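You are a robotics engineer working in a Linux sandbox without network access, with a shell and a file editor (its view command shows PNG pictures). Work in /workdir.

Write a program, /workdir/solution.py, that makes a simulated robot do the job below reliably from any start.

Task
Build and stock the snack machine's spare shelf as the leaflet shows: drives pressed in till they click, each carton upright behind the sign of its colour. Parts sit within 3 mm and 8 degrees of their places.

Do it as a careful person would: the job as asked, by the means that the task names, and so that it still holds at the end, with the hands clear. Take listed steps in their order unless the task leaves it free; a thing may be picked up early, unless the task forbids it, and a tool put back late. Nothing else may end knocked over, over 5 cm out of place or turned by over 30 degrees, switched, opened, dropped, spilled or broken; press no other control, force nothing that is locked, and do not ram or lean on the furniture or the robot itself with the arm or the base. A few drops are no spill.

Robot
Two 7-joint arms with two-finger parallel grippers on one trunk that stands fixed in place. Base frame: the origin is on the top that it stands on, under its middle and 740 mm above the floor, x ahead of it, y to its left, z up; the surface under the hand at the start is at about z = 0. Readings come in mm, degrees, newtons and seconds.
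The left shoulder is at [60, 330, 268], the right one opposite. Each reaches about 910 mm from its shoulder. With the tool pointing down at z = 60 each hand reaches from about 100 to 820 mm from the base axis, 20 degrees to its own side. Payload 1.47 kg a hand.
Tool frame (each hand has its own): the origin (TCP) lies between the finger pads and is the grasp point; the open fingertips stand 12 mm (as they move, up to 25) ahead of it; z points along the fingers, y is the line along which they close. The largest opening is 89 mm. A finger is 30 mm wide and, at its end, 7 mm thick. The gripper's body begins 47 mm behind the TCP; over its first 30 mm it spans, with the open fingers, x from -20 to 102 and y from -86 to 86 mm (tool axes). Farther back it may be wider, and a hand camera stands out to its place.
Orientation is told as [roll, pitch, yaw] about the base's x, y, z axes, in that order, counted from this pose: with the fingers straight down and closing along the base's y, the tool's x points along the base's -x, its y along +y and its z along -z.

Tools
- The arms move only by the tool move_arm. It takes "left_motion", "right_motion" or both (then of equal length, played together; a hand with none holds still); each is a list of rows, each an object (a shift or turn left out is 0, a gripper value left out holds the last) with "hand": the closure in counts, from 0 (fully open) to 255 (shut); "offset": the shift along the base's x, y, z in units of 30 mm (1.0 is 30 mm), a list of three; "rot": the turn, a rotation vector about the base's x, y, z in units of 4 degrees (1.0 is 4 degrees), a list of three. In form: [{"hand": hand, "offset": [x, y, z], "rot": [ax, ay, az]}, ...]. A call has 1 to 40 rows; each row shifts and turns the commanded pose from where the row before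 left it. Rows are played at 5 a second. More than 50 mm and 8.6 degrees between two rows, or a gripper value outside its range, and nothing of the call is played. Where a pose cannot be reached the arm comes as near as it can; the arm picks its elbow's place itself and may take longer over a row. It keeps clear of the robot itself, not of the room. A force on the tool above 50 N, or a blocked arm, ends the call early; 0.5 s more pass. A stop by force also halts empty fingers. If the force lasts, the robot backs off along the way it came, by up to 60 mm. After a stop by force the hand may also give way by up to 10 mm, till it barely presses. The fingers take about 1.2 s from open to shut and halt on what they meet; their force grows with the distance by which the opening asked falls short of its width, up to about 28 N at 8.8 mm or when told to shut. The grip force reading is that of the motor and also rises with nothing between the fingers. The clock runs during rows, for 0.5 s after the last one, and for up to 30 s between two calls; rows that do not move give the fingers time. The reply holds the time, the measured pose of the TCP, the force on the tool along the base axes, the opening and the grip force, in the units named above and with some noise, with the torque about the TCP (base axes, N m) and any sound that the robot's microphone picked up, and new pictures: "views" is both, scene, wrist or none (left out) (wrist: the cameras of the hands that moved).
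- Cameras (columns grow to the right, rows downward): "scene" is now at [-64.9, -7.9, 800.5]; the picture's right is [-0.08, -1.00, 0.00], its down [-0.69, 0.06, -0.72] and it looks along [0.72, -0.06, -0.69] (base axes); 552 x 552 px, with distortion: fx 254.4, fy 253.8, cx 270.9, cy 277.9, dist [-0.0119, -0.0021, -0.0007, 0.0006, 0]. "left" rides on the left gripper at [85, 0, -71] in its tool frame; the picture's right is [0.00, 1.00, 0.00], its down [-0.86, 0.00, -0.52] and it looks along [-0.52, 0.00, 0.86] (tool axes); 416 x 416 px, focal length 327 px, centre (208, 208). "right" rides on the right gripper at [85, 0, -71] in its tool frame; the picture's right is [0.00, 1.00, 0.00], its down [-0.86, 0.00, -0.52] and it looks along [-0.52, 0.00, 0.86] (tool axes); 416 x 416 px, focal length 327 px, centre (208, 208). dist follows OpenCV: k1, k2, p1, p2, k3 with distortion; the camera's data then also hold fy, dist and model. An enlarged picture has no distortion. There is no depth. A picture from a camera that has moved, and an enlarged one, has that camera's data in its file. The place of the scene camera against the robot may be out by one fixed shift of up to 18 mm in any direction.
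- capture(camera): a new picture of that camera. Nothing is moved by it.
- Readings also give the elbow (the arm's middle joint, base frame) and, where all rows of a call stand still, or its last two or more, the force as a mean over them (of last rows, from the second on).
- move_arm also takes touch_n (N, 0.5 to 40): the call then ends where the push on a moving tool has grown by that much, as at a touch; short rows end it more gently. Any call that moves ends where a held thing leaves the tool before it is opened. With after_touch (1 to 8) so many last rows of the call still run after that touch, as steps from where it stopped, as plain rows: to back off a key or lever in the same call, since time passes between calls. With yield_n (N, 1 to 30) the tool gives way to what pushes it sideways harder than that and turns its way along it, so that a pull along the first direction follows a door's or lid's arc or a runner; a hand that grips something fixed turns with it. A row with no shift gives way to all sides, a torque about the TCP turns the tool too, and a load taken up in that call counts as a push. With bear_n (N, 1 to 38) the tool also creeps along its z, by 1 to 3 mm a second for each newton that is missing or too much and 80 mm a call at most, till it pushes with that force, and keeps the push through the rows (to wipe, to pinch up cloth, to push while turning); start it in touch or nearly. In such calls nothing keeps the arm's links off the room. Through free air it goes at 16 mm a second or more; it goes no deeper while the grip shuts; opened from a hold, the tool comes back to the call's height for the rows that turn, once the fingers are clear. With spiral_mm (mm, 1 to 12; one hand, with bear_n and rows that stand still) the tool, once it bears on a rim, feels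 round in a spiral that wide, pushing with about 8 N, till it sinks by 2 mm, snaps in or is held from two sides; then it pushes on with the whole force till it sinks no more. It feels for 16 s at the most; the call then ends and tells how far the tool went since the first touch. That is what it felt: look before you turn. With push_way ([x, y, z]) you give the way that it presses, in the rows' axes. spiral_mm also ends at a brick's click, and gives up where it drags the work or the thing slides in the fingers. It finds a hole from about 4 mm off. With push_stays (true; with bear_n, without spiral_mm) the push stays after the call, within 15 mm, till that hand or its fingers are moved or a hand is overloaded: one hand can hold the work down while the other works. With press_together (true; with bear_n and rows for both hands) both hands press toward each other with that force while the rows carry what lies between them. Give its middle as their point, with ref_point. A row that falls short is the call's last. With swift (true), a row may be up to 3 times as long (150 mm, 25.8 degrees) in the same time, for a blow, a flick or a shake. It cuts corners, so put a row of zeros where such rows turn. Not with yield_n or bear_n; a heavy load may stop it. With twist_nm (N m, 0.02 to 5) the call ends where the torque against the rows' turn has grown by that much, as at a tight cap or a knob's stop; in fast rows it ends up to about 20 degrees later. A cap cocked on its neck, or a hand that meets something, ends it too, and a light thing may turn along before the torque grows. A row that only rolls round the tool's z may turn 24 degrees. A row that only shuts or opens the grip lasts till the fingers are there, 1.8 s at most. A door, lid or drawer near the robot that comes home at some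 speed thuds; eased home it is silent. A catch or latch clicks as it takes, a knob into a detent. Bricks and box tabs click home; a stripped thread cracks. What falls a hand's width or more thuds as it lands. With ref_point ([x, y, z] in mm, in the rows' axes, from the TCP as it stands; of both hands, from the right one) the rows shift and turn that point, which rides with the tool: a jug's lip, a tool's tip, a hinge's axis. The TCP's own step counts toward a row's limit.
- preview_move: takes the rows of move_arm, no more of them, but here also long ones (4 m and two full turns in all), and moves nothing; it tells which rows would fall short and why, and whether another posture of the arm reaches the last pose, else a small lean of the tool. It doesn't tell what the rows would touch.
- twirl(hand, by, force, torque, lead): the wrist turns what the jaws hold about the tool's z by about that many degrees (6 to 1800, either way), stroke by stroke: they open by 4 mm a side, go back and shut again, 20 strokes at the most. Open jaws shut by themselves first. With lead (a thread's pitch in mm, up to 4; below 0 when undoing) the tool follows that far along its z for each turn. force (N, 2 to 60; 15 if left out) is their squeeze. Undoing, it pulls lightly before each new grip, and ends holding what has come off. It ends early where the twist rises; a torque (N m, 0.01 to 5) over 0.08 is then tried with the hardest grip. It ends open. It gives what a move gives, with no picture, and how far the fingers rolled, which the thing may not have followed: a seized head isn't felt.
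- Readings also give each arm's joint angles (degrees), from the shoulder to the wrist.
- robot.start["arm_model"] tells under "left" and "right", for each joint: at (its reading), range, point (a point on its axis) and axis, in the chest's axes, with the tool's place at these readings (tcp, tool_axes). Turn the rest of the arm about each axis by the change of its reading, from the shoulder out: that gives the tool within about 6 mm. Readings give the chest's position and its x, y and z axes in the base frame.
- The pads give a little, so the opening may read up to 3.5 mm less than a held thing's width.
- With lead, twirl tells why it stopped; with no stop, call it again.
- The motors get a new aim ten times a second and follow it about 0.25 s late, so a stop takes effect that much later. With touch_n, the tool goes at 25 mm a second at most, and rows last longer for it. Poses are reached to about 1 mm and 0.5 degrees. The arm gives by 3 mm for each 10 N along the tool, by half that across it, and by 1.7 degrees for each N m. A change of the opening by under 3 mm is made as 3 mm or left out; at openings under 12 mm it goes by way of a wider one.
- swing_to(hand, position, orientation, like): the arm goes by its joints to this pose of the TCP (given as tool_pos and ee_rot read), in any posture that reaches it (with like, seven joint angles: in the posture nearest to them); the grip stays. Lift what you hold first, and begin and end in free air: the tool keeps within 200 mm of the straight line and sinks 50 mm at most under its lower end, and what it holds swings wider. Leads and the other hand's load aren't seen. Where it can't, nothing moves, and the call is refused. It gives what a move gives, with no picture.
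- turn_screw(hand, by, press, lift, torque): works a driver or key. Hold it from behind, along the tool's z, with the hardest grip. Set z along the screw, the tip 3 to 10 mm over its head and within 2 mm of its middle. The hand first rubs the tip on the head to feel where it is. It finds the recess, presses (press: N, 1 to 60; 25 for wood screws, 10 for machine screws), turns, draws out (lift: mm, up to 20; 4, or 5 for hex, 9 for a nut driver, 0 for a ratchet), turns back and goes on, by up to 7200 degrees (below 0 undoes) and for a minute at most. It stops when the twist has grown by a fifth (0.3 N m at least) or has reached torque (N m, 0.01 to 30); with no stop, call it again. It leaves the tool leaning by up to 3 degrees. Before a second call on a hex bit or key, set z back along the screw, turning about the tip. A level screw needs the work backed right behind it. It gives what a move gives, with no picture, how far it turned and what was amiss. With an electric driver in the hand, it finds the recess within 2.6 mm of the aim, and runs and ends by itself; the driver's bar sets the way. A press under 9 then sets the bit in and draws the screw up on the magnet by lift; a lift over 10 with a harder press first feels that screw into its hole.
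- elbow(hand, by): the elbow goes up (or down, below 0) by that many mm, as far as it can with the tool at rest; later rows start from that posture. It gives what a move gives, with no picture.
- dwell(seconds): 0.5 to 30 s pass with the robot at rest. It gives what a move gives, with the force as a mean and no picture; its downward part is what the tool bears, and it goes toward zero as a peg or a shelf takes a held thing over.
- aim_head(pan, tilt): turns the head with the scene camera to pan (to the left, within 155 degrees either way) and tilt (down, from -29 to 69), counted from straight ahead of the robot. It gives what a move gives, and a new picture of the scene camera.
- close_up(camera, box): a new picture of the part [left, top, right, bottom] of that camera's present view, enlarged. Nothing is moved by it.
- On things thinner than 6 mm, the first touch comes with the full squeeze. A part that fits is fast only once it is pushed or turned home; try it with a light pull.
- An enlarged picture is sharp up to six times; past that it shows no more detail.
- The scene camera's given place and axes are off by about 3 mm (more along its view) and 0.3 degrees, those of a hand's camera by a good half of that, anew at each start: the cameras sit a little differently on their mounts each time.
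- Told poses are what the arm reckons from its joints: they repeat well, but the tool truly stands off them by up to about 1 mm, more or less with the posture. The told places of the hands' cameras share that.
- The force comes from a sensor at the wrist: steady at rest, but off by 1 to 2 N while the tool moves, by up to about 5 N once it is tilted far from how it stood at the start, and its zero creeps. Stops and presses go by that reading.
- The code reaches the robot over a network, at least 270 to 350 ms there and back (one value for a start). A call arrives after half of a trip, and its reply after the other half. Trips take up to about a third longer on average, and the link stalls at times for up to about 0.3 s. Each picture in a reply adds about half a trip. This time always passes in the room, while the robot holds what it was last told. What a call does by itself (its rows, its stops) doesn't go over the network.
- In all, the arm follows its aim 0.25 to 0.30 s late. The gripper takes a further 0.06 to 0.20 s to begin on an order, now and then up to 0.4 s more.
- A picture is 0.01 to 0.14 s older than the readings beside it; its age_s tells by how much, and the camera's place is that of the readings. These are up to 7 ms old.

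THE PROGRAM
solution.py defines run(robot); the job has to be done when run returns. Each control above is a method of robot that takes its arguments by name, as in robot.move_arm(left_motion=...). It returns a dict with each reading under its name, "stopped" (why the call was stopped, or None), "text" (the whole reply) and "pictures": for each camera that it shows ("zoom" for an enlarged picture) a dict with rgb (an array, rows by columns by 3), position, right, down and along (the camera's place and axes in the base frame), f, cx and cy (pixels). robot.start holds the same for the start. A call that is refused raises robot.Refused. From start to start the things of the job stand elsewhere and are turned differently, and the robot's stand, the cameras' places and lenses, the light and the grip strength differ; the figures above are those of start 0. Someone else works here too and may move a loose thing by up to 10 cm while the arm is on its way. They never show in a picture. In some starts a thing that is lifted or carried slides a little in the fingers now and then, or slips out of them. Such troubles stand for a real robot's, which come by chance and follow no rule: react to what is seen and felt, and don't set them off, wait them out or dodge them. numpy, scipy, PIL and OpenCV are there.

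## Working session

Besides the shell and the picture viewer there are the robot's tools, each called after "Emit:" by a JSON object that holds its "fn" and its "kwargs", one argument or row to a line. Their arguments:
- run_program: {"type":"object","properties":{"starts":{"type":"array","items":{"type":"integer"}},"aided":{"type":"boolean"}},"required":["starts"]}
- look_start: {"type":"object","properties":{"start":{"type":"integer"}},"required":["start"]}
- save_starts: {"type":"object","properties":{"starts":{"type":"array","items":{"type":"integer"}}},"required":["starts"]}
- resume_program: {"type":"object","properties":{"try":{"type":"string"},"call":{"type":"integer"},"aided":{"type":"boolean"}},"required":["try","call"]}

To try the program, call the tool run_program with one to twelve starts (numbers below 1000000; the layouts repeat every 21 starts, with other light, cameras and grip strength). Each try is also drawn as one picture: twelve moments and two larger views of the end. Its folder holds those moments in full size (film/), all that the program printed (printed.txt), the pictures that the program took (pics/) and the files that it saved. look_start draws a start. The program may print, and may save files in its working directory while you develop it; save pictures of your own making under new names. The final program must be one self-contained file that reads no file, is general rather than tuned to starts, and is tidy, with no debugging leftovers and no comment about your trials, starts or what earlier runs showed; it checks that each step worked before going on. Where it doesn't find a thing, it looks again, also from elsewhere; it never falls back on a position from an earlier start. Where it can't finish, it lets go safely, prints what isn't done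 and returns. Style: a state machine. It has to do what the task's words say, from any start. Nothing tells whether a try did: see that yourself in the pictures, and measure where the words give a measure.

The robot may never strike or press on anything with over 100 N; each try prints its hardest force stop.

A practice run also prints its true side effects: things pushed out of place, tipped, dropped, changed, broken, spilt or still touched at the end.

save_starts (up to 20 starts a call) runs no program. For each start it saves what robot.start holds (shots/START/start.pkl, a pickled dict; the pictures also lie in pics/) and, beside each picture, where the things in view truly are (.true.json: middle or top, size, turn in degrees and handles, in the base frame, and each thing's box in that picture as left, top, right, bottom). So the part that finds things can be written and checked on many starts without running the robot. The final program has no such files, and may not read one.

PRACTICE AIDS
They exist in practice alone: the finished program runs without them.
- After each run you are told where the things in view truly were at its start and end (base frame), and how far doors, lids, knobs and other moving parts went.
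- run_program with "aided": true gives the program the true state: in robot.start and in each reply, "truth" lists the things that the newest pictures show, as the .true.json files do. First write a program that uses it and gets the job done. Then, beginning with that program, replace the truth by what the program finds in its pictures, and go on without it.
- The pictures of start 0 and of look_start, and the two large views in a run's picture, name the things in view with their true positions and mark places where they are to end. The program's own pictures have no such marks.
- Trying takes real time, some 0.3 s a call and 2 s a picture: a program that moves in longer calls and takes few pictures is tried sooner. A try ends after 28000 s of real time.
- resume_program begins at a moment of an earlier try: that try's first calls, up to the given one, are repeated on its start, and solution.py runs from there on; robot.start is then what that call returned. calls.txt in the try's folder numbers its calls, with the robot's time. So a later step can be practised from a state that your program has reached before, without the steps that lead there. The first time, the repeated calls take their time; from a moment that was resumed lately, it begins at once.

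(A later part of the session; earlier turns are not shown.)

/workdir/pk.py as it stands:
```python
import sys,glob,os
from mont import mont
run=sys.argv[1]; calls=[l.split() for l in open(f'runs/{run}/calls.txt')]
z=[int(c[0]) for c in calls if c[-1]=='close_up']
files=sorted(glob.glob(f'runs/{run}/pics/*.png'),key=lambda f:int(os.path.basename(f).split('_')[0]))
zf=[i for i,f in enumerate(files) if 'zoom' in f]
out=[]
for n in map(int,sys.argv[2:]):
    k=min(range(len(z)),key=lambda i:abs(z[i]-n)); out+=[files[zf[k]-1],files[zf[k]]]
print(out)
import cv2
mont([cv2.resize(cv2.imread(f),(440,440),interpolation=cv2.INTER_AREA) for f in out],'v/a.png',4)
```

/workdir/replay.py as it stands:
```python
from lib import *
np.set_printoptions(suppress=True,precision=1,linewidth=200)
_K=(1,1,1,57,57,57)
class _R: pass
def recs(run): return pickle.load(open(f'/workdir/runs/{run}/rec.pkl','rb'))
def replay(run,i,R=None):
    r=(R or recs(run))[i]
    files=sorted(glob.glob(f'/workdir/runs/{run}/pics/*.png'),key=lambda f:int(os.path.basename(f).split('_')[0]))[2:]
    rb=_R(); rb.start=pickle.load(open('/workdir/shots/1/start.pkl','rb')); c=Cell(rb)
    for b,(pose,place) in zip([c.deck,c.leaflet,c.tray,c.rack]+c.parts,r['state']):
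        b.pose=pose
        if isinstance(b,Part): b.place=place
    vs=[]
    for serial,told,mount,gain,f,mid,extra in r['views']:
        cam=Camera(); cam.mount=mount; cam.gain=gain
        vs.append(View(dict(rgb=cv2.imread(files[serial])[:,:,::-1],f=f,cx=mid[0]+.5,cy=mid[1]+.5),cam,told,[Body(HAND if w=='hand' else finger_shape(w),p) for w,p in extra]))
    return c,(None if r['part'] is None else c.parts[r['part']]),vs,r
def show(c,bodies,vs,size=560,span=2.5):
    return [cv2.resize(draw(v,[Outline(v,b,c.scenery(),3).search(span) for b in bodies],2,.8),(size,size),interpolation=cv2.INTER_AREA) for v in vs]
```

```bash
cd /workdir && wc -l src/*.py dev.py replay.py dry.py pk.py mk.sh && cat src/a_geom.py src/b_view.py src/c_things.py
```

```text
   218 src/a_geom.py
   228 src/b_view.py
   181 src/c_things.py
   225 src/d_find.py
   197 src/e_arm.py
   218 src/f_plan.py
   296 src/g_cell.py
   296 src/h_job.py
    83 dev.py
    19 replay.py
    38 dry.py
    12 pk.py
     2 mk.sh
  2013 total
import collections
import copy
import enum
import functools
import itertools
import math

import cv2
import numpy as np
from scipy.spatial import ConvexHull
from scipy.spatial.distance import cdist
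from scipy.spatial.transform import Rotation

# ---------------------------------------------------------------- poses (4 x 4, mm)

X, Y, Z = np.eye(3)
DOWN = np.diag([-1.0, 1.0, -1.0])


def turn(axis, degrees):
    """Rotation matrix about a unit axis."""
    return cv2.Rodrigues(np.asarray(axis, float) * math.radians(degrees))[0]


def frame(place=(0, 0, 0), axes=None):
    pose = np.eye(4)
    pose[:3, 3] = place
    if axes is not None:
        pose[:3, :3] = axes
    return pose


def flat(x, y, z, yaw):
    return frame((x, y, z), turn(Z, yaw))


def inverse(pose):
    return frame(-pose[:3, :3].T @ pose[:3, 3], pose[:3, :3].T)


def apply(pose, points):
    return np.asarray(points, float) @ pose[:3, :3].T + pose[:3, 3]


def shifted(pose, by):
    return frame(pose[:3, 3] + by, pose[:3, :3])


def nudged(pose, step):
    """The pose after a small step (shift, rotation vector in radians) along its own axes."""
    return pose @ frame(step[:3], cv2.Rodrigues(np.asarray(step[3:6], float))[0])


def rotvec(axes):
    return Rotation.from_matrix(axes).as_rotvec()


def angle_of(axes):
    return math.degrees(math.acos(min(1.0, max(-1.0, (np.trace(axes[:3, :3]) - 1) / 2))))


def angle_between(a, b):
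    return math.degrees(math.acos(min(1.0, max(-1.0, float(np.dot(a, b))))))


def yaw_of(pose):
    return math.degrees(math.atan2(pose[1, 0], pose[0, 0]))


def wrap(degrees):
    return (degrees + 180) % 360 - 180


def unit(vector):
    return vector / max(np.linalg.norm(vector), 1e-9)


def aligning(a, b):
    """Smallest rotation that takes the unit vector a to b."""
    axis = np.cross(a, b)
    if np.linalg.norm(axis) < 1e-9:
        return np.eye(3) if np.dot(a, b) > 0 else turn(unit(np.cross(a, X if abs(a[0]) < 0.9 else Y)), 180)
    return turn(unit(axis), angle_between(a, b))


def tool_axes(yaw, pitch=0.0, roll=0.0):
    return Rotation.from_euler("xyz", [roll, pitch, yaw], degrees=True).as_matrix() @ DOWN


# ---------------------------------------------------------------- solids

def box(x, y, z, bevel=0.0):
    """Corners of a box given by three ranges, its edges bevelled if asked."""
    corners = np.array(list(itertools.product(x, y, z)), float)
    if not bevel:
        return corners
    inward = np.sign(corners.mean(0) - corners) * bevel
    return np.vstack([corners + inward * (1 - axis) for axis in np.eye(3)])


def block(centre, size, bevel=0.0):
    return box(*[(c - s / 2, c + s / 2) for c, s in zip(centre, size)], bevel=bevel)


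def socket(x, y, inner, wall, floor, height, lead_in):
    """The four walls of a rectangular socket whose inner rim is chamfered."""
    profile = [(wall, floor), (wall, floor + height), (lead_in, floor + height),
               (0, floor + height - lead_in), (0, floor)]
    corners = [(1, 1), (-1, 1), (-1, -1), (1, -1), (1, 1)]
    return [np.array([(x + sx * (inner[0] / 2 + out), y + sy * (inner[1] / 2 + out), z)
                      for sx, sy in pair for out, z in profile])
            for pair in zip(corners, corners[1:])]


class Shape:
    """A solid made of convex pieces, each given as (material, corner points)."""

    def __init__(self, pieces):
        self.materials = [material for material, _ in pieces]
        self.corners = [np.asarray(points, float) for _, points in pieces]
        self.vertices = np.vstack(self.corners)
        self.low, self.high = self.vertices.min(0), self.vertices.max(0)
        self.centre = (self.low + self.high) / 2
        self.radius = np.linalg.norm(self.vertices - self.centre, axis=1).max()
        self.planes, edges, sides, owners, first = [], [], [], [], 0
        for index, points in enumerate(self.corners):
            planes = []
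            for plane in ConvexHull(points).equations:
                if not any(np.abs(plane - other).max() < 1e-5 for other in planes):
                    planes.append(plane)
            planes = np.array(planes)
            on = np.abs(points @ planes[:, :3].T + planes[:, 3]) < 1e-4
            for i, j in itertools.combinations(range(len(points)), 2):
                shared = np.flatnonzero(on[i] & on[j])
                if len(shared) == 2:
                    edges.append((first + i, first + j))
                    sides.append(planes[shared])
                    owners.append(index)
            self.planes.append(planes)
            first += len(points)
        self.edges, self.edge_planes, self.edge_piece = np.array(edges), np.array(sides), np.array(owners)
        self.piece_low = np.array([points.min(0) for points in self.corners])
        self.piece_high = np.array([points.max(0) for points in self.corners])

    def cast(self, origin, rays):
        """Distance along each unit ray to the solid, and the piece that it meets."""
        reach, met = np.full(len(rays), np.inf), np.full(len(rays), -1)
        with np.errstate(divide="ignore", invalid="ignore"):
            slow = 1 / rays.T
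            for index, planes in enumerate(self.planes):
                a = (self.piece_low[index] - origin)[:, None] * slow
                b = (self.piece_high[index] - origin)[:, None] * slow
                near = np.flatnonzero(np.minimum(a, b).max(0) <= np.maximum(a, b).min(0))
                if not len(near):
                    continue
                rate = planes[:, :3] @ rays[near].T
                at = -(planes[:, :3] @ origin + planes[:, 3])[:, None] / rate
                enter = np.where(rate < 0, at, -np.inf).max(0)
                leave = np.where(rate >= 0, at, np.inf).min(0)
                hit = (enter < leave) & (enter > 0) & (enter < reach[near])
                reach[near[hit]], met[near[hit]] = enter[hit], index
        return reach, met

    def gap(self, points, within=30.0):
        """Least distance of points from the solid (negative inside), capped at `within`."""
        least = within
        points = points[np.all((points > self.low - within) & (points < self.high + within), axis=1)]
        if not len(points):
            return least
        low, high = points.min(0), points.max(0)
        for index in np.flatnonzero(np.all((self.piece_low - within < high) & (self.piece_high + within > low), axis=1)):
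            planes = self.planes[index]
            least = min(least, (planes[:, :3] @ points.T + planes[:, 3:]).max(0).min())
        return least

    def skin(self):
        """Points all over the surface, a few mm apart."""
        lines = [np.linspace(a, b, int(np.linalg.norm(b - a) / 3) + 2) for a, b in self.vertices[self.edges]]
        for planes, low, high in zip(self.planes, self.piece_low, self.piece_high):
            grid = np.stack(np.meshgrid(*[np.arange(a, b + 8, 8) for a, b in zip(low, high)]), -1).reshape(-1, 3)
            heights = grid @ planes[:, :3].T + planes[:, 3]
            near = np.abs(heights.max(1)) < 4
            points = grid[near] - planes[heights[near].argmax(1), :3] * heights[near].max(1)[:, None]
            lines.append(points[(points @ planes[:, :3].T + planes[:, 3]).max(1) < 0.01])
        return np.vstack(lines)


class Body:
    """A shape at a pose."""

    def __init__(self, shape, pose, name=""):
        self.shape, self.pose, self.name = shape, pose, name

    @property
    def centre(self):
        return apply(self.pose, self.shape.centre)

    @property
    def vertices(self):
        return apply(self.pose, self.shape.vertices)


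def cast(bodies, origin, rays):
    """First hit of each ray: distance, index of the body (-1 for none) and its material."""
    reach, met = np.full(len(rays), np.inf), np.full(len(rays), -1)
    material = np.full(len(rays), -1)
    for index, body in enumerate(bodies):
        to = body.centre - origin
        near = np.flatnonzero(to @ to - (rays @ to) ** 2 < body.shape.radius ** 2)
        if not len(near):
            continue
        t, piece = body.shape.cast(apply(inverse(body.pose), origin), rays[near] @ body.pose[:3, :3])
        hit = t < reach[near]
        reach[near[hit]], met[near[hit]] = t[hit], index
        material[near[hit]] = np.array([MATERIAL[name] for name in body.shape.materials])[piece[hit]]
    return reach, met, material


# ---------------------------------------------------------------- pictures

COLOURS = {"table": (100, 124, 102), "wood": (190, 168, 129), "plate": (168, 170, 168), "rim": (48, 61, 68),
           "black": (59, 58, 56), "gear": (220, 220, 200), "orange": (154, 85, 38), "red": (150, 50, 45),
           "green": (75, 125, 58), "blue": (58, 80, 122), "white": (205, 200, 190), "steel": (165, 162, 152),
           "paper": (190, 190, 184), "stand": (140, 138, 132), "finger": (35, 35, 32), "unknown": (128, 128, 128)}
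MATERIAL = {name: index for index, name in enumerate(COLOURS)}
LABELS = ("other", "table", "wood", "orange", "red", "green", "blue", "rim", "dark", "light", "hidden")

# How much a pixel with each label speaks for or against a material.
SUPPORT = {"wood": {"wood": 1, "table": -1, "light": -0.3, "rim": -0.5},
           "plate": {"light": 1, "table": -1, "wood": -1, "rim": -0.3, "dark": -0.5},
           "rim": {"rim": 1, "dark": 0.7, "light": -0.3, "table": -1, "wood": -1},
           "black": {"dark": 1, "rim": 0.2, "light": -0.5, "table": -1, "wood": -1},
           "gear": {"light": 2, "dark": -1, "table": -1, "wood": -0.3},
           "white": {"light": 1, "table": -1, "wood": -0.3, "rim": -0.5, "dark": -0.5},
           "steel": {"light": 1, "other": 0.5, "table": -0.3, "wood": -0.1, "rim": -0.3},
           "paper": {"light": 1, "other": 0.5, "table": -1, "wood": -1},
           "stand": {"light": 1, "other": 1, "dark": 1, "table": -1, "wood": -1},
           "orange": {"orange": 1, "table": -1, "wood": -1, "light": -0.7, "rim": -0.5, "dark": -0.2}}
SUPPORT.update({colour: {colour: 1, "table": -1, "wood": -0.7, "rim": -0.3} for colour in ("red", "green", "blue")})
SUPPORT = {name: np.float32([values.get(label, 0) for label in LABELS]) for name, values in SUPPORT.items()}


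def tones(rgb):
    """Two hue coordinates that ignore shading, and a weakly weighted brightness."""
    logs = np.log(np.asarray(rgb, np.float32) + 12)
    return np.stack([logs[..., 0] - logs[..., 1], logs[..., 2] - logs[..., 1], 0.45 * logs.mean(-1)], -1)


TONES = tones(list(COLOURS.values()))


def label_colours(rgb):
    """The index in LABELS of each pixel's colour."""
    warm, cold, bright = np.moveaxis(tones(rgb), -1, 0)
    hue, depth = np.degrees(np.arctan2(cold, warm)), np.hypot(warm, cold)
    rules = {"red": (hue > -30) & (hue < 10) & (depth > 0.35),
             "orange": (hue > -68) & (hue < -30) & (depth > 0.5),
             "green": (hue > -145) & (hue < -92) & (cold < -0.36),
             "blue": (hue > 100) & (hue < 140) & (depth > 0.17),
             "table": (np.hypot(warm + 0.19, cold + 0.18) < 0.11) & (bright > 1.75),
             "rim": (hue > 140) & (depth > 0.09) & (bright < 2.2),
             "wood": (hue > np.where(bright > 2.3, -115, -85)) & (hue < -50) & (depth > 0.17) & (bright > 1.95),
             "dark": (depth < 0.22) & (bright < 2.1),
             "light": (depth < 0.17) & (bright > 2.15)}
    return np.select(list(rules.values()), [LABELS.index(name) for name in rules], 0).astype(np.uint8)


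def paint(canvas, points, value):
    """Fill the convex hull of these points."""
    cv2.fillConvexPoly(canvas, cv2.convexHull(np.int32(np.round(points * 8))), int(value), shift=3)


def told_pose(picture):
    u, _, vt = np.linalg.svd(np.column_stack([picture["right"], picture["down"], picture["along"]]))
    return frame(picture["position"], u @ vt)


class Camera:
    """What is known of one camera: how it sits on its mount, and its colour cast."""

    def __init__(self):
        self.mount, self.gain = np.eye(4), np.ones(3, np.float32)

    def balance(self, rgb):
        """The picture in true colours, judged by the green of the table where enough of it shows."""
        coarse = cv2.resize(rgb, None, fx=0.25, fy=0.25, interpolation=cv2.INTER_AREA).reshape(-1, 3)
        hues, centre = tones(coarse * self.gain)[:, :2], TONES[0, :2]
        for radius in (0.16, 0.1, 0.08):
            green = (np.linalg.norm(hues - centre, axis=1) < radius) & (coarse[:, 1] > 60)
            if green.mean() < 0.04:
                return rgb * self.gain
            centre = np.median(hues[green], axis=0)
        self.gain = np.float32(COLOURS["table"]) / np.percentile(coarse[green], 55, axis=0).astype(np.float32)
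        return rgb * self.gain


class View:
    """A picture with its camera's pose. `extra` are bodies that were in sight only then, such as fingers."""

    def __init__(self, picture, camera, told, extra=()):
        self.camera, self.told = camera, told
        self.f, self.middle = picture["f"], np.array([picture["cx"], picture["cy"]]) - 0.5
        self.rgb = camera.balance(cv2.GaussianBlur(np.asarray(picture["rgb"], np.float32), (0, 0), 0.7))
        self.size = np.array(self.rgb.shape[1::-1])
        self.extra = list(extra)
        self._labels = None

    @property
    def pose(self):
        return self.told @ self.camera.mount

    @property
    def labels(self):
        if self._labels is None:
            self._labels = label_colours(self.rgb)
        return self._labels

    def cover(self, bodies, grow=0):
        """Mask of the pixels that these bodies take up."""
        mask = np.zeros(self.rgb.shape[:2], np.uint8)
        for body in bodies:
            for corners in body.shape.corners:
                points = apply(body.pose, corners)
                if self.local(points)[:, 2].max() > 5:
                    paint(mask, np.clip(self.project(points), -4000, 4000), 1)
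        return (cv2.dilate(mask, np.ones((2 * grow + 1,) * 2, np.uint8)) if grow else mask) > 0

    @property
    def origin(self):
        return self.pose[:3, 3]

    def local(self, points):
        return (np.asarray(points, float) - self.origin) @ self.pose[:3, :3]

    def project(self, points):
        local = self.local(points)
        return self.middle + self.f * local[..., :2] / np.maximum(local[..., 2:], 1.0)

    def rays(self, pixels):
        pixels = np.asarray(pixels, float)
        local = np.concatenate([(pixels - self.middle) / self.f, np.ones(pixels.shape[:-1] + (1,))], -1)
        return local / np.linalg.norm(local, axis=-1, keepdims=True) @ self.pose[:3, :3].T

    def on_level(self, pixels, z):
        rays = self.rays(pixels)
        return self.origin + rays * ((z - self.origin[2]) / np.minimum(rays[..., 2:], -1e-3))

    def inside(self, pixels, margin=0):
        return np.all((pixels >= margin) & (pixels <= self.size - 1 - margin), axis=-1)

    def sample(self, pixels):
        pixels = np.asarray(pixels, np.float32)
        grid = pixels.reshape(len(pixels), -1, 2)
        parts = [cv2.remap(self.rgb, part[..., 0], part[..., 1], cv2.INTER_LINEAR, borderMode=cv2.BORDER_REPLICATE)
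                 for part in np.array_split(grid, len(grid) // 30000 + 1)]
        return np.concatenate(parts).reshape(pixels.shape[:-1] + (3,))


class Outline:
    """The points of a body's outline that a view should show, and where the picture has them."""

    def __init__(self, view, body, others, spacing=4.0):
        self.view, shape = view, body.shape
        eye = apply(inverse(body.pose), view.origin)
        facing = shape.edge_planes[..., :3] @ eye + shape.edge_planes[..., 3] > 0
        edges = np.flatnonzero(facing[:, 0] != facing[:, 1])
        ends = apply(body.pose, shape.vertices[shape.edges[edges]])
        ahead = view.local(ends)[..., 2].min(1) > 10
        edges, pixels = edges[ahead], view.project(ends[ahead])
        along = pixels[:, 1] - pixels[:, 0]
        length = np.maximum(np.linalg.norm(along, axis=1), 1e-6)
        counts = np.minimum((length / spacing + 0.5).astype(int), 250)
        row = np.repeat(np.arange(len(edges)), counts)
        share = (np.arange(len(row)) - np.repeat(np.cumsum(counts) - counts, counts) + 0.5) / counts[row]
        edge = edges[row]
        a, b = shape.vertices[shape.edges[edge]].transpose(1, 0, 2)
        points = a + (b - a) * share[:, None]
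        world = apply(body.pose, points)
        at = view.project(world)
        normal = (along / length[:, None])[row] @ np.array([[0, 1.0], [-1.0, 0]])
        outward = shape.edge_planes[edge][..., :3].sum(1) @ body.pose[:3, :3].T
        normal *= np.where(np.sum((view.project(world + 0.2 * outward) - at) * normal, 1) < 0, -1, 1)[:, None]
        keep = np.flatnonzero(view.inside(at, 4))
        bodies = [body] + [other for other in others + (view.extra if body.shape is not FINGERTIPS else []) if other is not body]
        probes = np.concatenate([at[keep] + normal[keep] * out for out in (-0.3, 1.0, 2.5)])
        reach, met, material = (v.reshape(3, -1) for v in cast(bodies, view.origin, view.rays(probes)))
        depth = np.linalg.norm(world[keep] - view.origin, axis=1)
        own = np.array([MATERIAL[name] for name in shape.materials])[shape.edge_piece[edge[keep]]]
        seen = (met[0] == 0) & (material[0] == own) & (reach[0] > depth - 12)
        seen &= (material[1] != own) & (material[1] == material[2])
        seen &= np.all((met[1:] == 0) | (reach[1:] > depth - 5), axis=0)
        seen &= ~((material[1] == MATERIAL["finger"]) & (own == MATERIAL["black"]))
        if body.shape is FINGERTIPS:
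            seen &= points[keep, 2] > -2
        keep = keep[seen]
        self.points, self.pixels, self.normals = points[keep], at[keep], normal[keep]
        self.edge, self.share = edge[keep], share[keep]
        self.inner, self.outer = own[seen], material[1][seen]
        self.found, self.strength = self.pixels, np.zeros(len(keep))

    def search(self, span):
        """Along each normal, find the step in colour that the two materials should make."""
        if not len(self.points):
            return self
        steps = np.arange(-span - 1.5, span + 1.6, 0.5)
        rgb = self.view.sample(self.pixels[:, None] + self.normals[:, None] * steps[:, None])
        tone = tones(rgb)
        change = tone[:, 4:] - tone[:, :-4]
        expected = TONES[self.outer] - TONES[self.inner]
        size = np.linalg.norm(expected, axis=1)
        score = np.einsum("ijk,ik->ij", change, expected / np.maximum(size, 1e-6)[:, None])
        vague = [MATERIAL["steel"], MATERIAL["stand"], MATERIAL["unknown"], -1]
        free = np.isin(self.inner, vague) | np.isin(self.outer, vague)
        score[free] = np.linalg.norm(change[free], axis=-1)
        score /= np.where(free, 0.3, np.maximum(size, 0.15))[:, None]
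        offsets = steps[2:-2]
        peak = np.zeros(score.shape, bool)
        peak[:, 1:-1] = (score[:, 1:-1] >= score[:, :-2]) & (score[:, 1:-1] > score[:, 2:])
        best = np.argmax(np.where(peak, score * (1 - 0.4 * (offsets / span) ** 2), -1), axis=1)
        rows = np.arange(len(best))
        self.strength = np.where(peak[rows, best], score[rows, best], 0)
        contrast = np.linalg.norm(rgb[:, 4:] - rgb[:, :-4], axis=-1)
        window = np.abs(offsets - offsets[best][:, None]) <= 1.6
        mass = (contrast * window) ** 4 + 1e-9 * window
        self.found = self.pixels + self.normals * ((mass @ offsets) / mass.sum(1))[:, None]
        return self

    def misses(self, pose):
        """Signed distance (px) of each outline point, at this pose of the body, from its edge."""
        return np.sum((self.view.project(apply(pose, self.points)) - self.found) * self.normals, axis=1)

    def slopes(self, pose, about):
        """Change of the misses with a small shift and turn of the body, given in the frame `about`."""
        world = apply(pose, self.points)
        local = self.view.local(world)
        slope = np.column_stack([self.normals, -np.sum(self.normals * local[:, :2], 1) / local[:, 2]])
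        slope = slope * self.view.f / local[:, 2:] @ self.view.pose[:3, :3].T @ about[:3, :3]
        return np.hstack([slope, np.cross(apply(inverse(about), world), slope)])

    def weights(self, misses, scale):
        return np.clip((self.strength - 0.1) / 0.2, 0, 1) / (1 + (misses / scale) ** 2) ** 2

    def agreement(self, pose, within=1.5):
        return (self.strength > 0.15) & (np.abs(self.misses(pose)) < within)


# ---------------------------------------------------------------- the things of the job

LANE_PITCH = 85.1
LANES = (-LANE_PITCH, 0.0, LANE_PITCH)
LANE_COLOURS = ("red", "green", "blue")
TOP, SEAT, TRAY_TOP = 6.0, 6.6, 8.0  # heights of the deck's floor, of what stands on it and of both trays

# Places in the deck's frame: x runs from left to right as seen from the front, y to the back.
PLACES = {"drive": [flat(x, 64.2, SEAT, 0) for x in LANES],
          "pusher": [flat(x, -2.3, SEAT, 0) for x in LANES],
          "divider": [flat(k * LANE_PITCH, 13.1, SEAT, 90) for k in (-1.5, -0.5, 0.5, 1.5)],
          "guard": [flat(0, -63.1, SEAT, 0)],
          "sign": [flat(x, -88.2, SEAT, 0) for x in LANES],
          "carton": [flat(x, -40.0, SEAT, 0) for x in LANES]}
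BUILD_ORDER = ("drive", "pusher", "divider", "guard", "sign", "carton")

# Slots of the rack tray, in its own frame.
RACKS = {"divider": [flat(-70, y, TRAY_TOP, 0) for y in (90, 30, -30, -90)],
         "guard": [flat(50, 0, TRAY_TOP, 90)],
         "sign": [flat(110, y, TRAY_TOP, 90) for y in (85, 0, -85)]}


# The leaflet's sheet in the frame of its stand: x to the reader's right, y up the sheet.
BOARD = frame((0, 0, 4), np.column_stack([Y, turn(Y, -30) @ Z, turn(Y, -30) @ X]))
PLAN_PANEL = ((75, 205), (10, 90))  # the part of the sheet that shows the finished shelf from above


def deck_shape():
    pieces = [("plate", box((-137.5, 137.5), (-95, 95), (3.5, TOP)))]
    walls = socket(0, -63.1, (251.4, 5.2), 2.5, TOP, 9, 1.5)
    for x in LANES:
        walls += socket(x, 64.2, (45.3, 31.3), 3, TOP, 8, 1.5) + socket(x, -88.2, (52.2, 4.8), 2.6, TOP, 10, 1.5)
        peg = np.vstack([block((x, 2, 11.2), (12, 20, 10.4)), block((x, 2, 19), (7, 15, 0))[::2]])
        pieces += [("black", peg), ("black", box((x - 5, x + 5), (-56, 45), (TOP, TOP + 0.2)))]
    for place in PLACES["divider"]:
        walls += socket(place[0, 3], 13.1, (4.2, 131.6), 2.5, TOP, 11, 1.5)
    return Shape(pieces + [("rim", wall) for wall in walls])


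def rack_tray_shape():
    pieces = [box((-150, 150), (-135, 135), (0, TRAY_TOP))]
    for kind, inner in (("divider", (134, 7)), ("guard", (254, 8)), ("sign", (54, 7))):
        for slot in RACKS[kind]:
            pieces += [apply(slot, wall) for wall in socket(0, 0, inner, 2, 0, 8, 0.1)]
    return Shape([("wood", points) for points in pieces])


def drive_shape():
    ring = [(11.6 * math.cos(a), 11.6 * math.sin(a), z) for a in np.arange(12) * math.pi / 6 for z in (34, 39)]
    return Shape([("black", box((-22, 22), (-15, 15), (0, 34), bevel=1.1)), ("gear", ring)])


def pusher_shape():
    rib = [(x, y, z) for x in (-1.5, 1.5) for y, z in ((-15.2, 17.3), (16.5, 17.3), (-15.2, 44))]
    return Shape([("orange", box((-28, 28), (-20, -15.2), (0.2, 62.2), bevel=1.1)),
                  ("orange", box((-11.6, 11.6), (-15.2, 20), (0, 17.3))), ("orange", rib)])


def divider_shape():
    arc = [(53 + 12 * math.cos(a), 36 + 12 * math.sin(a)) for a in np.linspace(0, math.pi / 2, 4)]
    return Shape([("steel", [(side * x, y, z) for side in (-1, 1) for y in (-1.5, 1.5) for x, z in arc + [(65, 0)]])])


def leaflet_shape():
    board = apply(BOARD, box((-210, 210), (0, 297), (-3, 0)))
    ribs = [[(x, y + side, z) for side in (-2, 2) for x, z in ((-10, 3), (-180, 3), (-120, 195))] for y in (-128, 128)]
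    return Shape([("stand", box((-195, -4), (-210, 210), (0, 3))), ("stand", ribs[0]), ("stand", ribs[1]), ("paper", board)])


def gap_to_sheet(leaflet, points):
    local = apply(inverse(leaflet.pose @ BOARD), points)
    return np.linalg.norm(local - np.clip(local, (-210, 0, -3), (210, 297, 0)), axis=1).min()


def slab(material, length, thickness, height):
    return Shape([(material, block((0, 0, height / 2), (length, thickness, height)))])


TABLE = Body(Shape([("table", box((-150, 712), (-750, 750), (-20, 0)))]), np.eye(4), "table")
WORKTOP = np.array([(200, -680), (725, 680)])  # corners of the area in which things are looked for
DECK = deck_shape()
LEAFLET = leaflet_shape()
RACK_TRAY = rack_tray_shape()
PLAIN_TRAY = Shape([("wood", box((-150, 150), (-135, 135), (0, TRAY_TOP)))])

UPRIGHT, ON_FRONT, ON_BACK = np.eye(3), turn(X, 90), turn(X, -90)
ON_SIDES, UPSIDE_DOWN = [turn(Y, 90), turn(Y, -90)], turn(X, 180)


class Kind:
    """A sort of part. Its frame has the origin in the middle of its underside and -y to the front.

    Each of its `faces` is a pair of flats to pinch: (axis across them, ranges of the box between them, dislike).
    `rests` are the ways it can lie, and `rim` is how far it has to sink to reach its place.
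    """

    def __init__(self, name, shapes, faces, rests, rim, reversible=True):
        self.name, self.shapes, self.faces, self.rests, self.rim = name, shapes, faces, rests, rim
        self.flips = [np.eye(4), flat(0, 0, 0, 180)] if reversible else [np.eye(4)]
        self.thin = name in RACKS


def flats(shape, *dislikes):
    """The pairs of faces of a shape's first piece, across x, y and z."""
    ranges = np.column_stack([shape.piece_low[0], shape.piece_high[0]])
    return [(axis, ranges, dislike) for axis, dislike in enumerate(dislikes) if dislike is not None]


DRIVE, PUSHER, DIVIDER, GUARD = drive_shape(), pusher_shape(), divider_shape(), slab("white", 250, 3.8, 34)
SIGNS = {colour: slab(colour, 50, 3, 28) for colour in LANE_COLOURS}
CARTONS = {colour: slab(colour, 65.8, 29.6, 95) for colour in LANE_COLOURS}
KINDS = {kind.name: kind for kind in (
    Kind("drive", {"black": DRIVE}, flats(DRIVE, 0.2, 0) + [(2, np.array([(-9, 9), (-9, 9), (0, 39)]), 1)],
         [UPRIGHT, ON_FRONT, ON_SIDES[0], UPSIDE_DOWN], rim=8),
    Kind("pusher", {"orange": PUSHER}, flats(PUSHER, 1.5, 0) + [(0, np.array([(-11.6, 11.6), (-15, 20), (0, 17.3)]), 0.5)],
         [UPRIGHT, ON_FRONT, turn(X, -119.6), turn(X, 25) @ ON_SIDES[0], turn(X, 25) @ ON_SIDES[1]],
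         rim=13, reversible=False),
    Kind("divider", {"steel": DIVIDER}, flats(DIVIDER, None, 0), [UPRIGHT, ON_FRONT], rim=11),
    Kind("guard", {"white": GUARD}, flats(GUARD, None, 0), [UPRIGHT, ON_FRONT], rim=9),
    Kind("sign", SIGNS, flats(SIGNS["red"], None, 0), [UPRIGHT, ON_FRONT], rim=10),
    Kind("carton", CARTONS, flats(CARTONS["red"], 1, 0), [UPRIGHT, ON_FRONT, ON_SIDES[0]], rim=62))}


class Part(Body):
    """A part of the kit. Its pose is None while it is not known where it is."""

    def __init__(self, kind, colour, pose=None):
        super().__init__(kind.shapes[colour], pose, f"{colour} {kind.name}" if len(kind.shapes) > 1 else kind.name)
        self.kind, self.colour = kind, colour
        self.place = None  # its place in the deck's frame, once it is fitted
        self.last_seen = None

    def lose(self):
        self.last_seen, self.pose, self.place = self.centre * (1, 1, 0) + 25 * Z, None, None


# ---------------------------------------------------------------- the gripper

WIDEST = 88.8
CAMERA_PLACE, CAMERA_ALONG = np.array([85.0, 0, -71]), np.array([-0.5168, 0, 0.8561])
FINGERTIPS = Shape([("finger", points * (1, side, 1)) for side in (-1, 1) for points in (
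    box((-13.75, 14), (44.35, 47), (-20, 10.75)), box((-14, 15), (46.4, 52.4), (-20, 11.45)))])  # fully open
HAND = Shape([("finger", points) for points in (  # palm, plug, camera, bracket and wrist, with a little to spare
    np.vstack([box((-25, 33), (-52, 52), (-45, -46)), box((-41, 41), (-48, 48), (-150, -130))]),
    box((-63, -30), (-20, 20), (-128, -76)),
    box((71, 115), (-17, 17), (-105, -61)),
    np.vstack([box((35, 40), (-10, 10), (-134, -113)), box((80, 85), (-10, 10), (-104, -84))]),
    box((-50, 50), (-50, 50), (-250, -150), bevel=12))])


def tip_length(width):
    """How far the fingertips stand ahead of the TCP at this opening."""
    return math.sqrt(54 ** 2 - (width / 2 - 9.4) ** 2) - 28.8


@functools.cache
def finger_shape(width):
    """The fingers with their links at this opening, in the tool's frame."""
    half, tip = width / 2, tip_length(width)
    knuckle = [np.interp(width, (0, 30, 59, 89), values) for values in ((49, 63, 74, 83), (-38, -44, -52, -66))]
    joint = box((-14, 14), (half + 2, half + 18), (tip - 53, tip - 39))
    pieces = [box((-15, 15), (half, half + 8), (tip - 39, tip)),
              box((-11, 11), (half + 8, half + 13), (tip - 39, tip - 11)),
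              np.vstack([joint, box((-14, 14), (9, 22), (-60, -48))]),
              np.vstack([joint, box((-8, 8), (knuckle[0] - 10, knuckle[0] + 1), (knuckle[1] - 14, knuckle[1] + 2))])]
    return Shape([("finger", points * (1, side, 1)) for side in (-1, 1) for points in pieces])


@functools.cache
def gripper_points(width, opening):
    """Points of the whole gripper as its fingers move between these two openings."""
    return np.vstack([finger_shape(width).skin, finger_shape(opening).skin, HAND.skin])


@functools.cache
def gripper_corners(width):
    """A few of the gripper's outermost points: enough to rule out most poses that it can't take."""
    return np.vstack([np.vstack([corners[:8] for corners in finger_shape(width).corners[::4]]),
                      np.vstack([corners[8:] for corners in finger_shape(width).corners[3::4]]),
                      HAND.corners[0], HAND.corners[2]])
```

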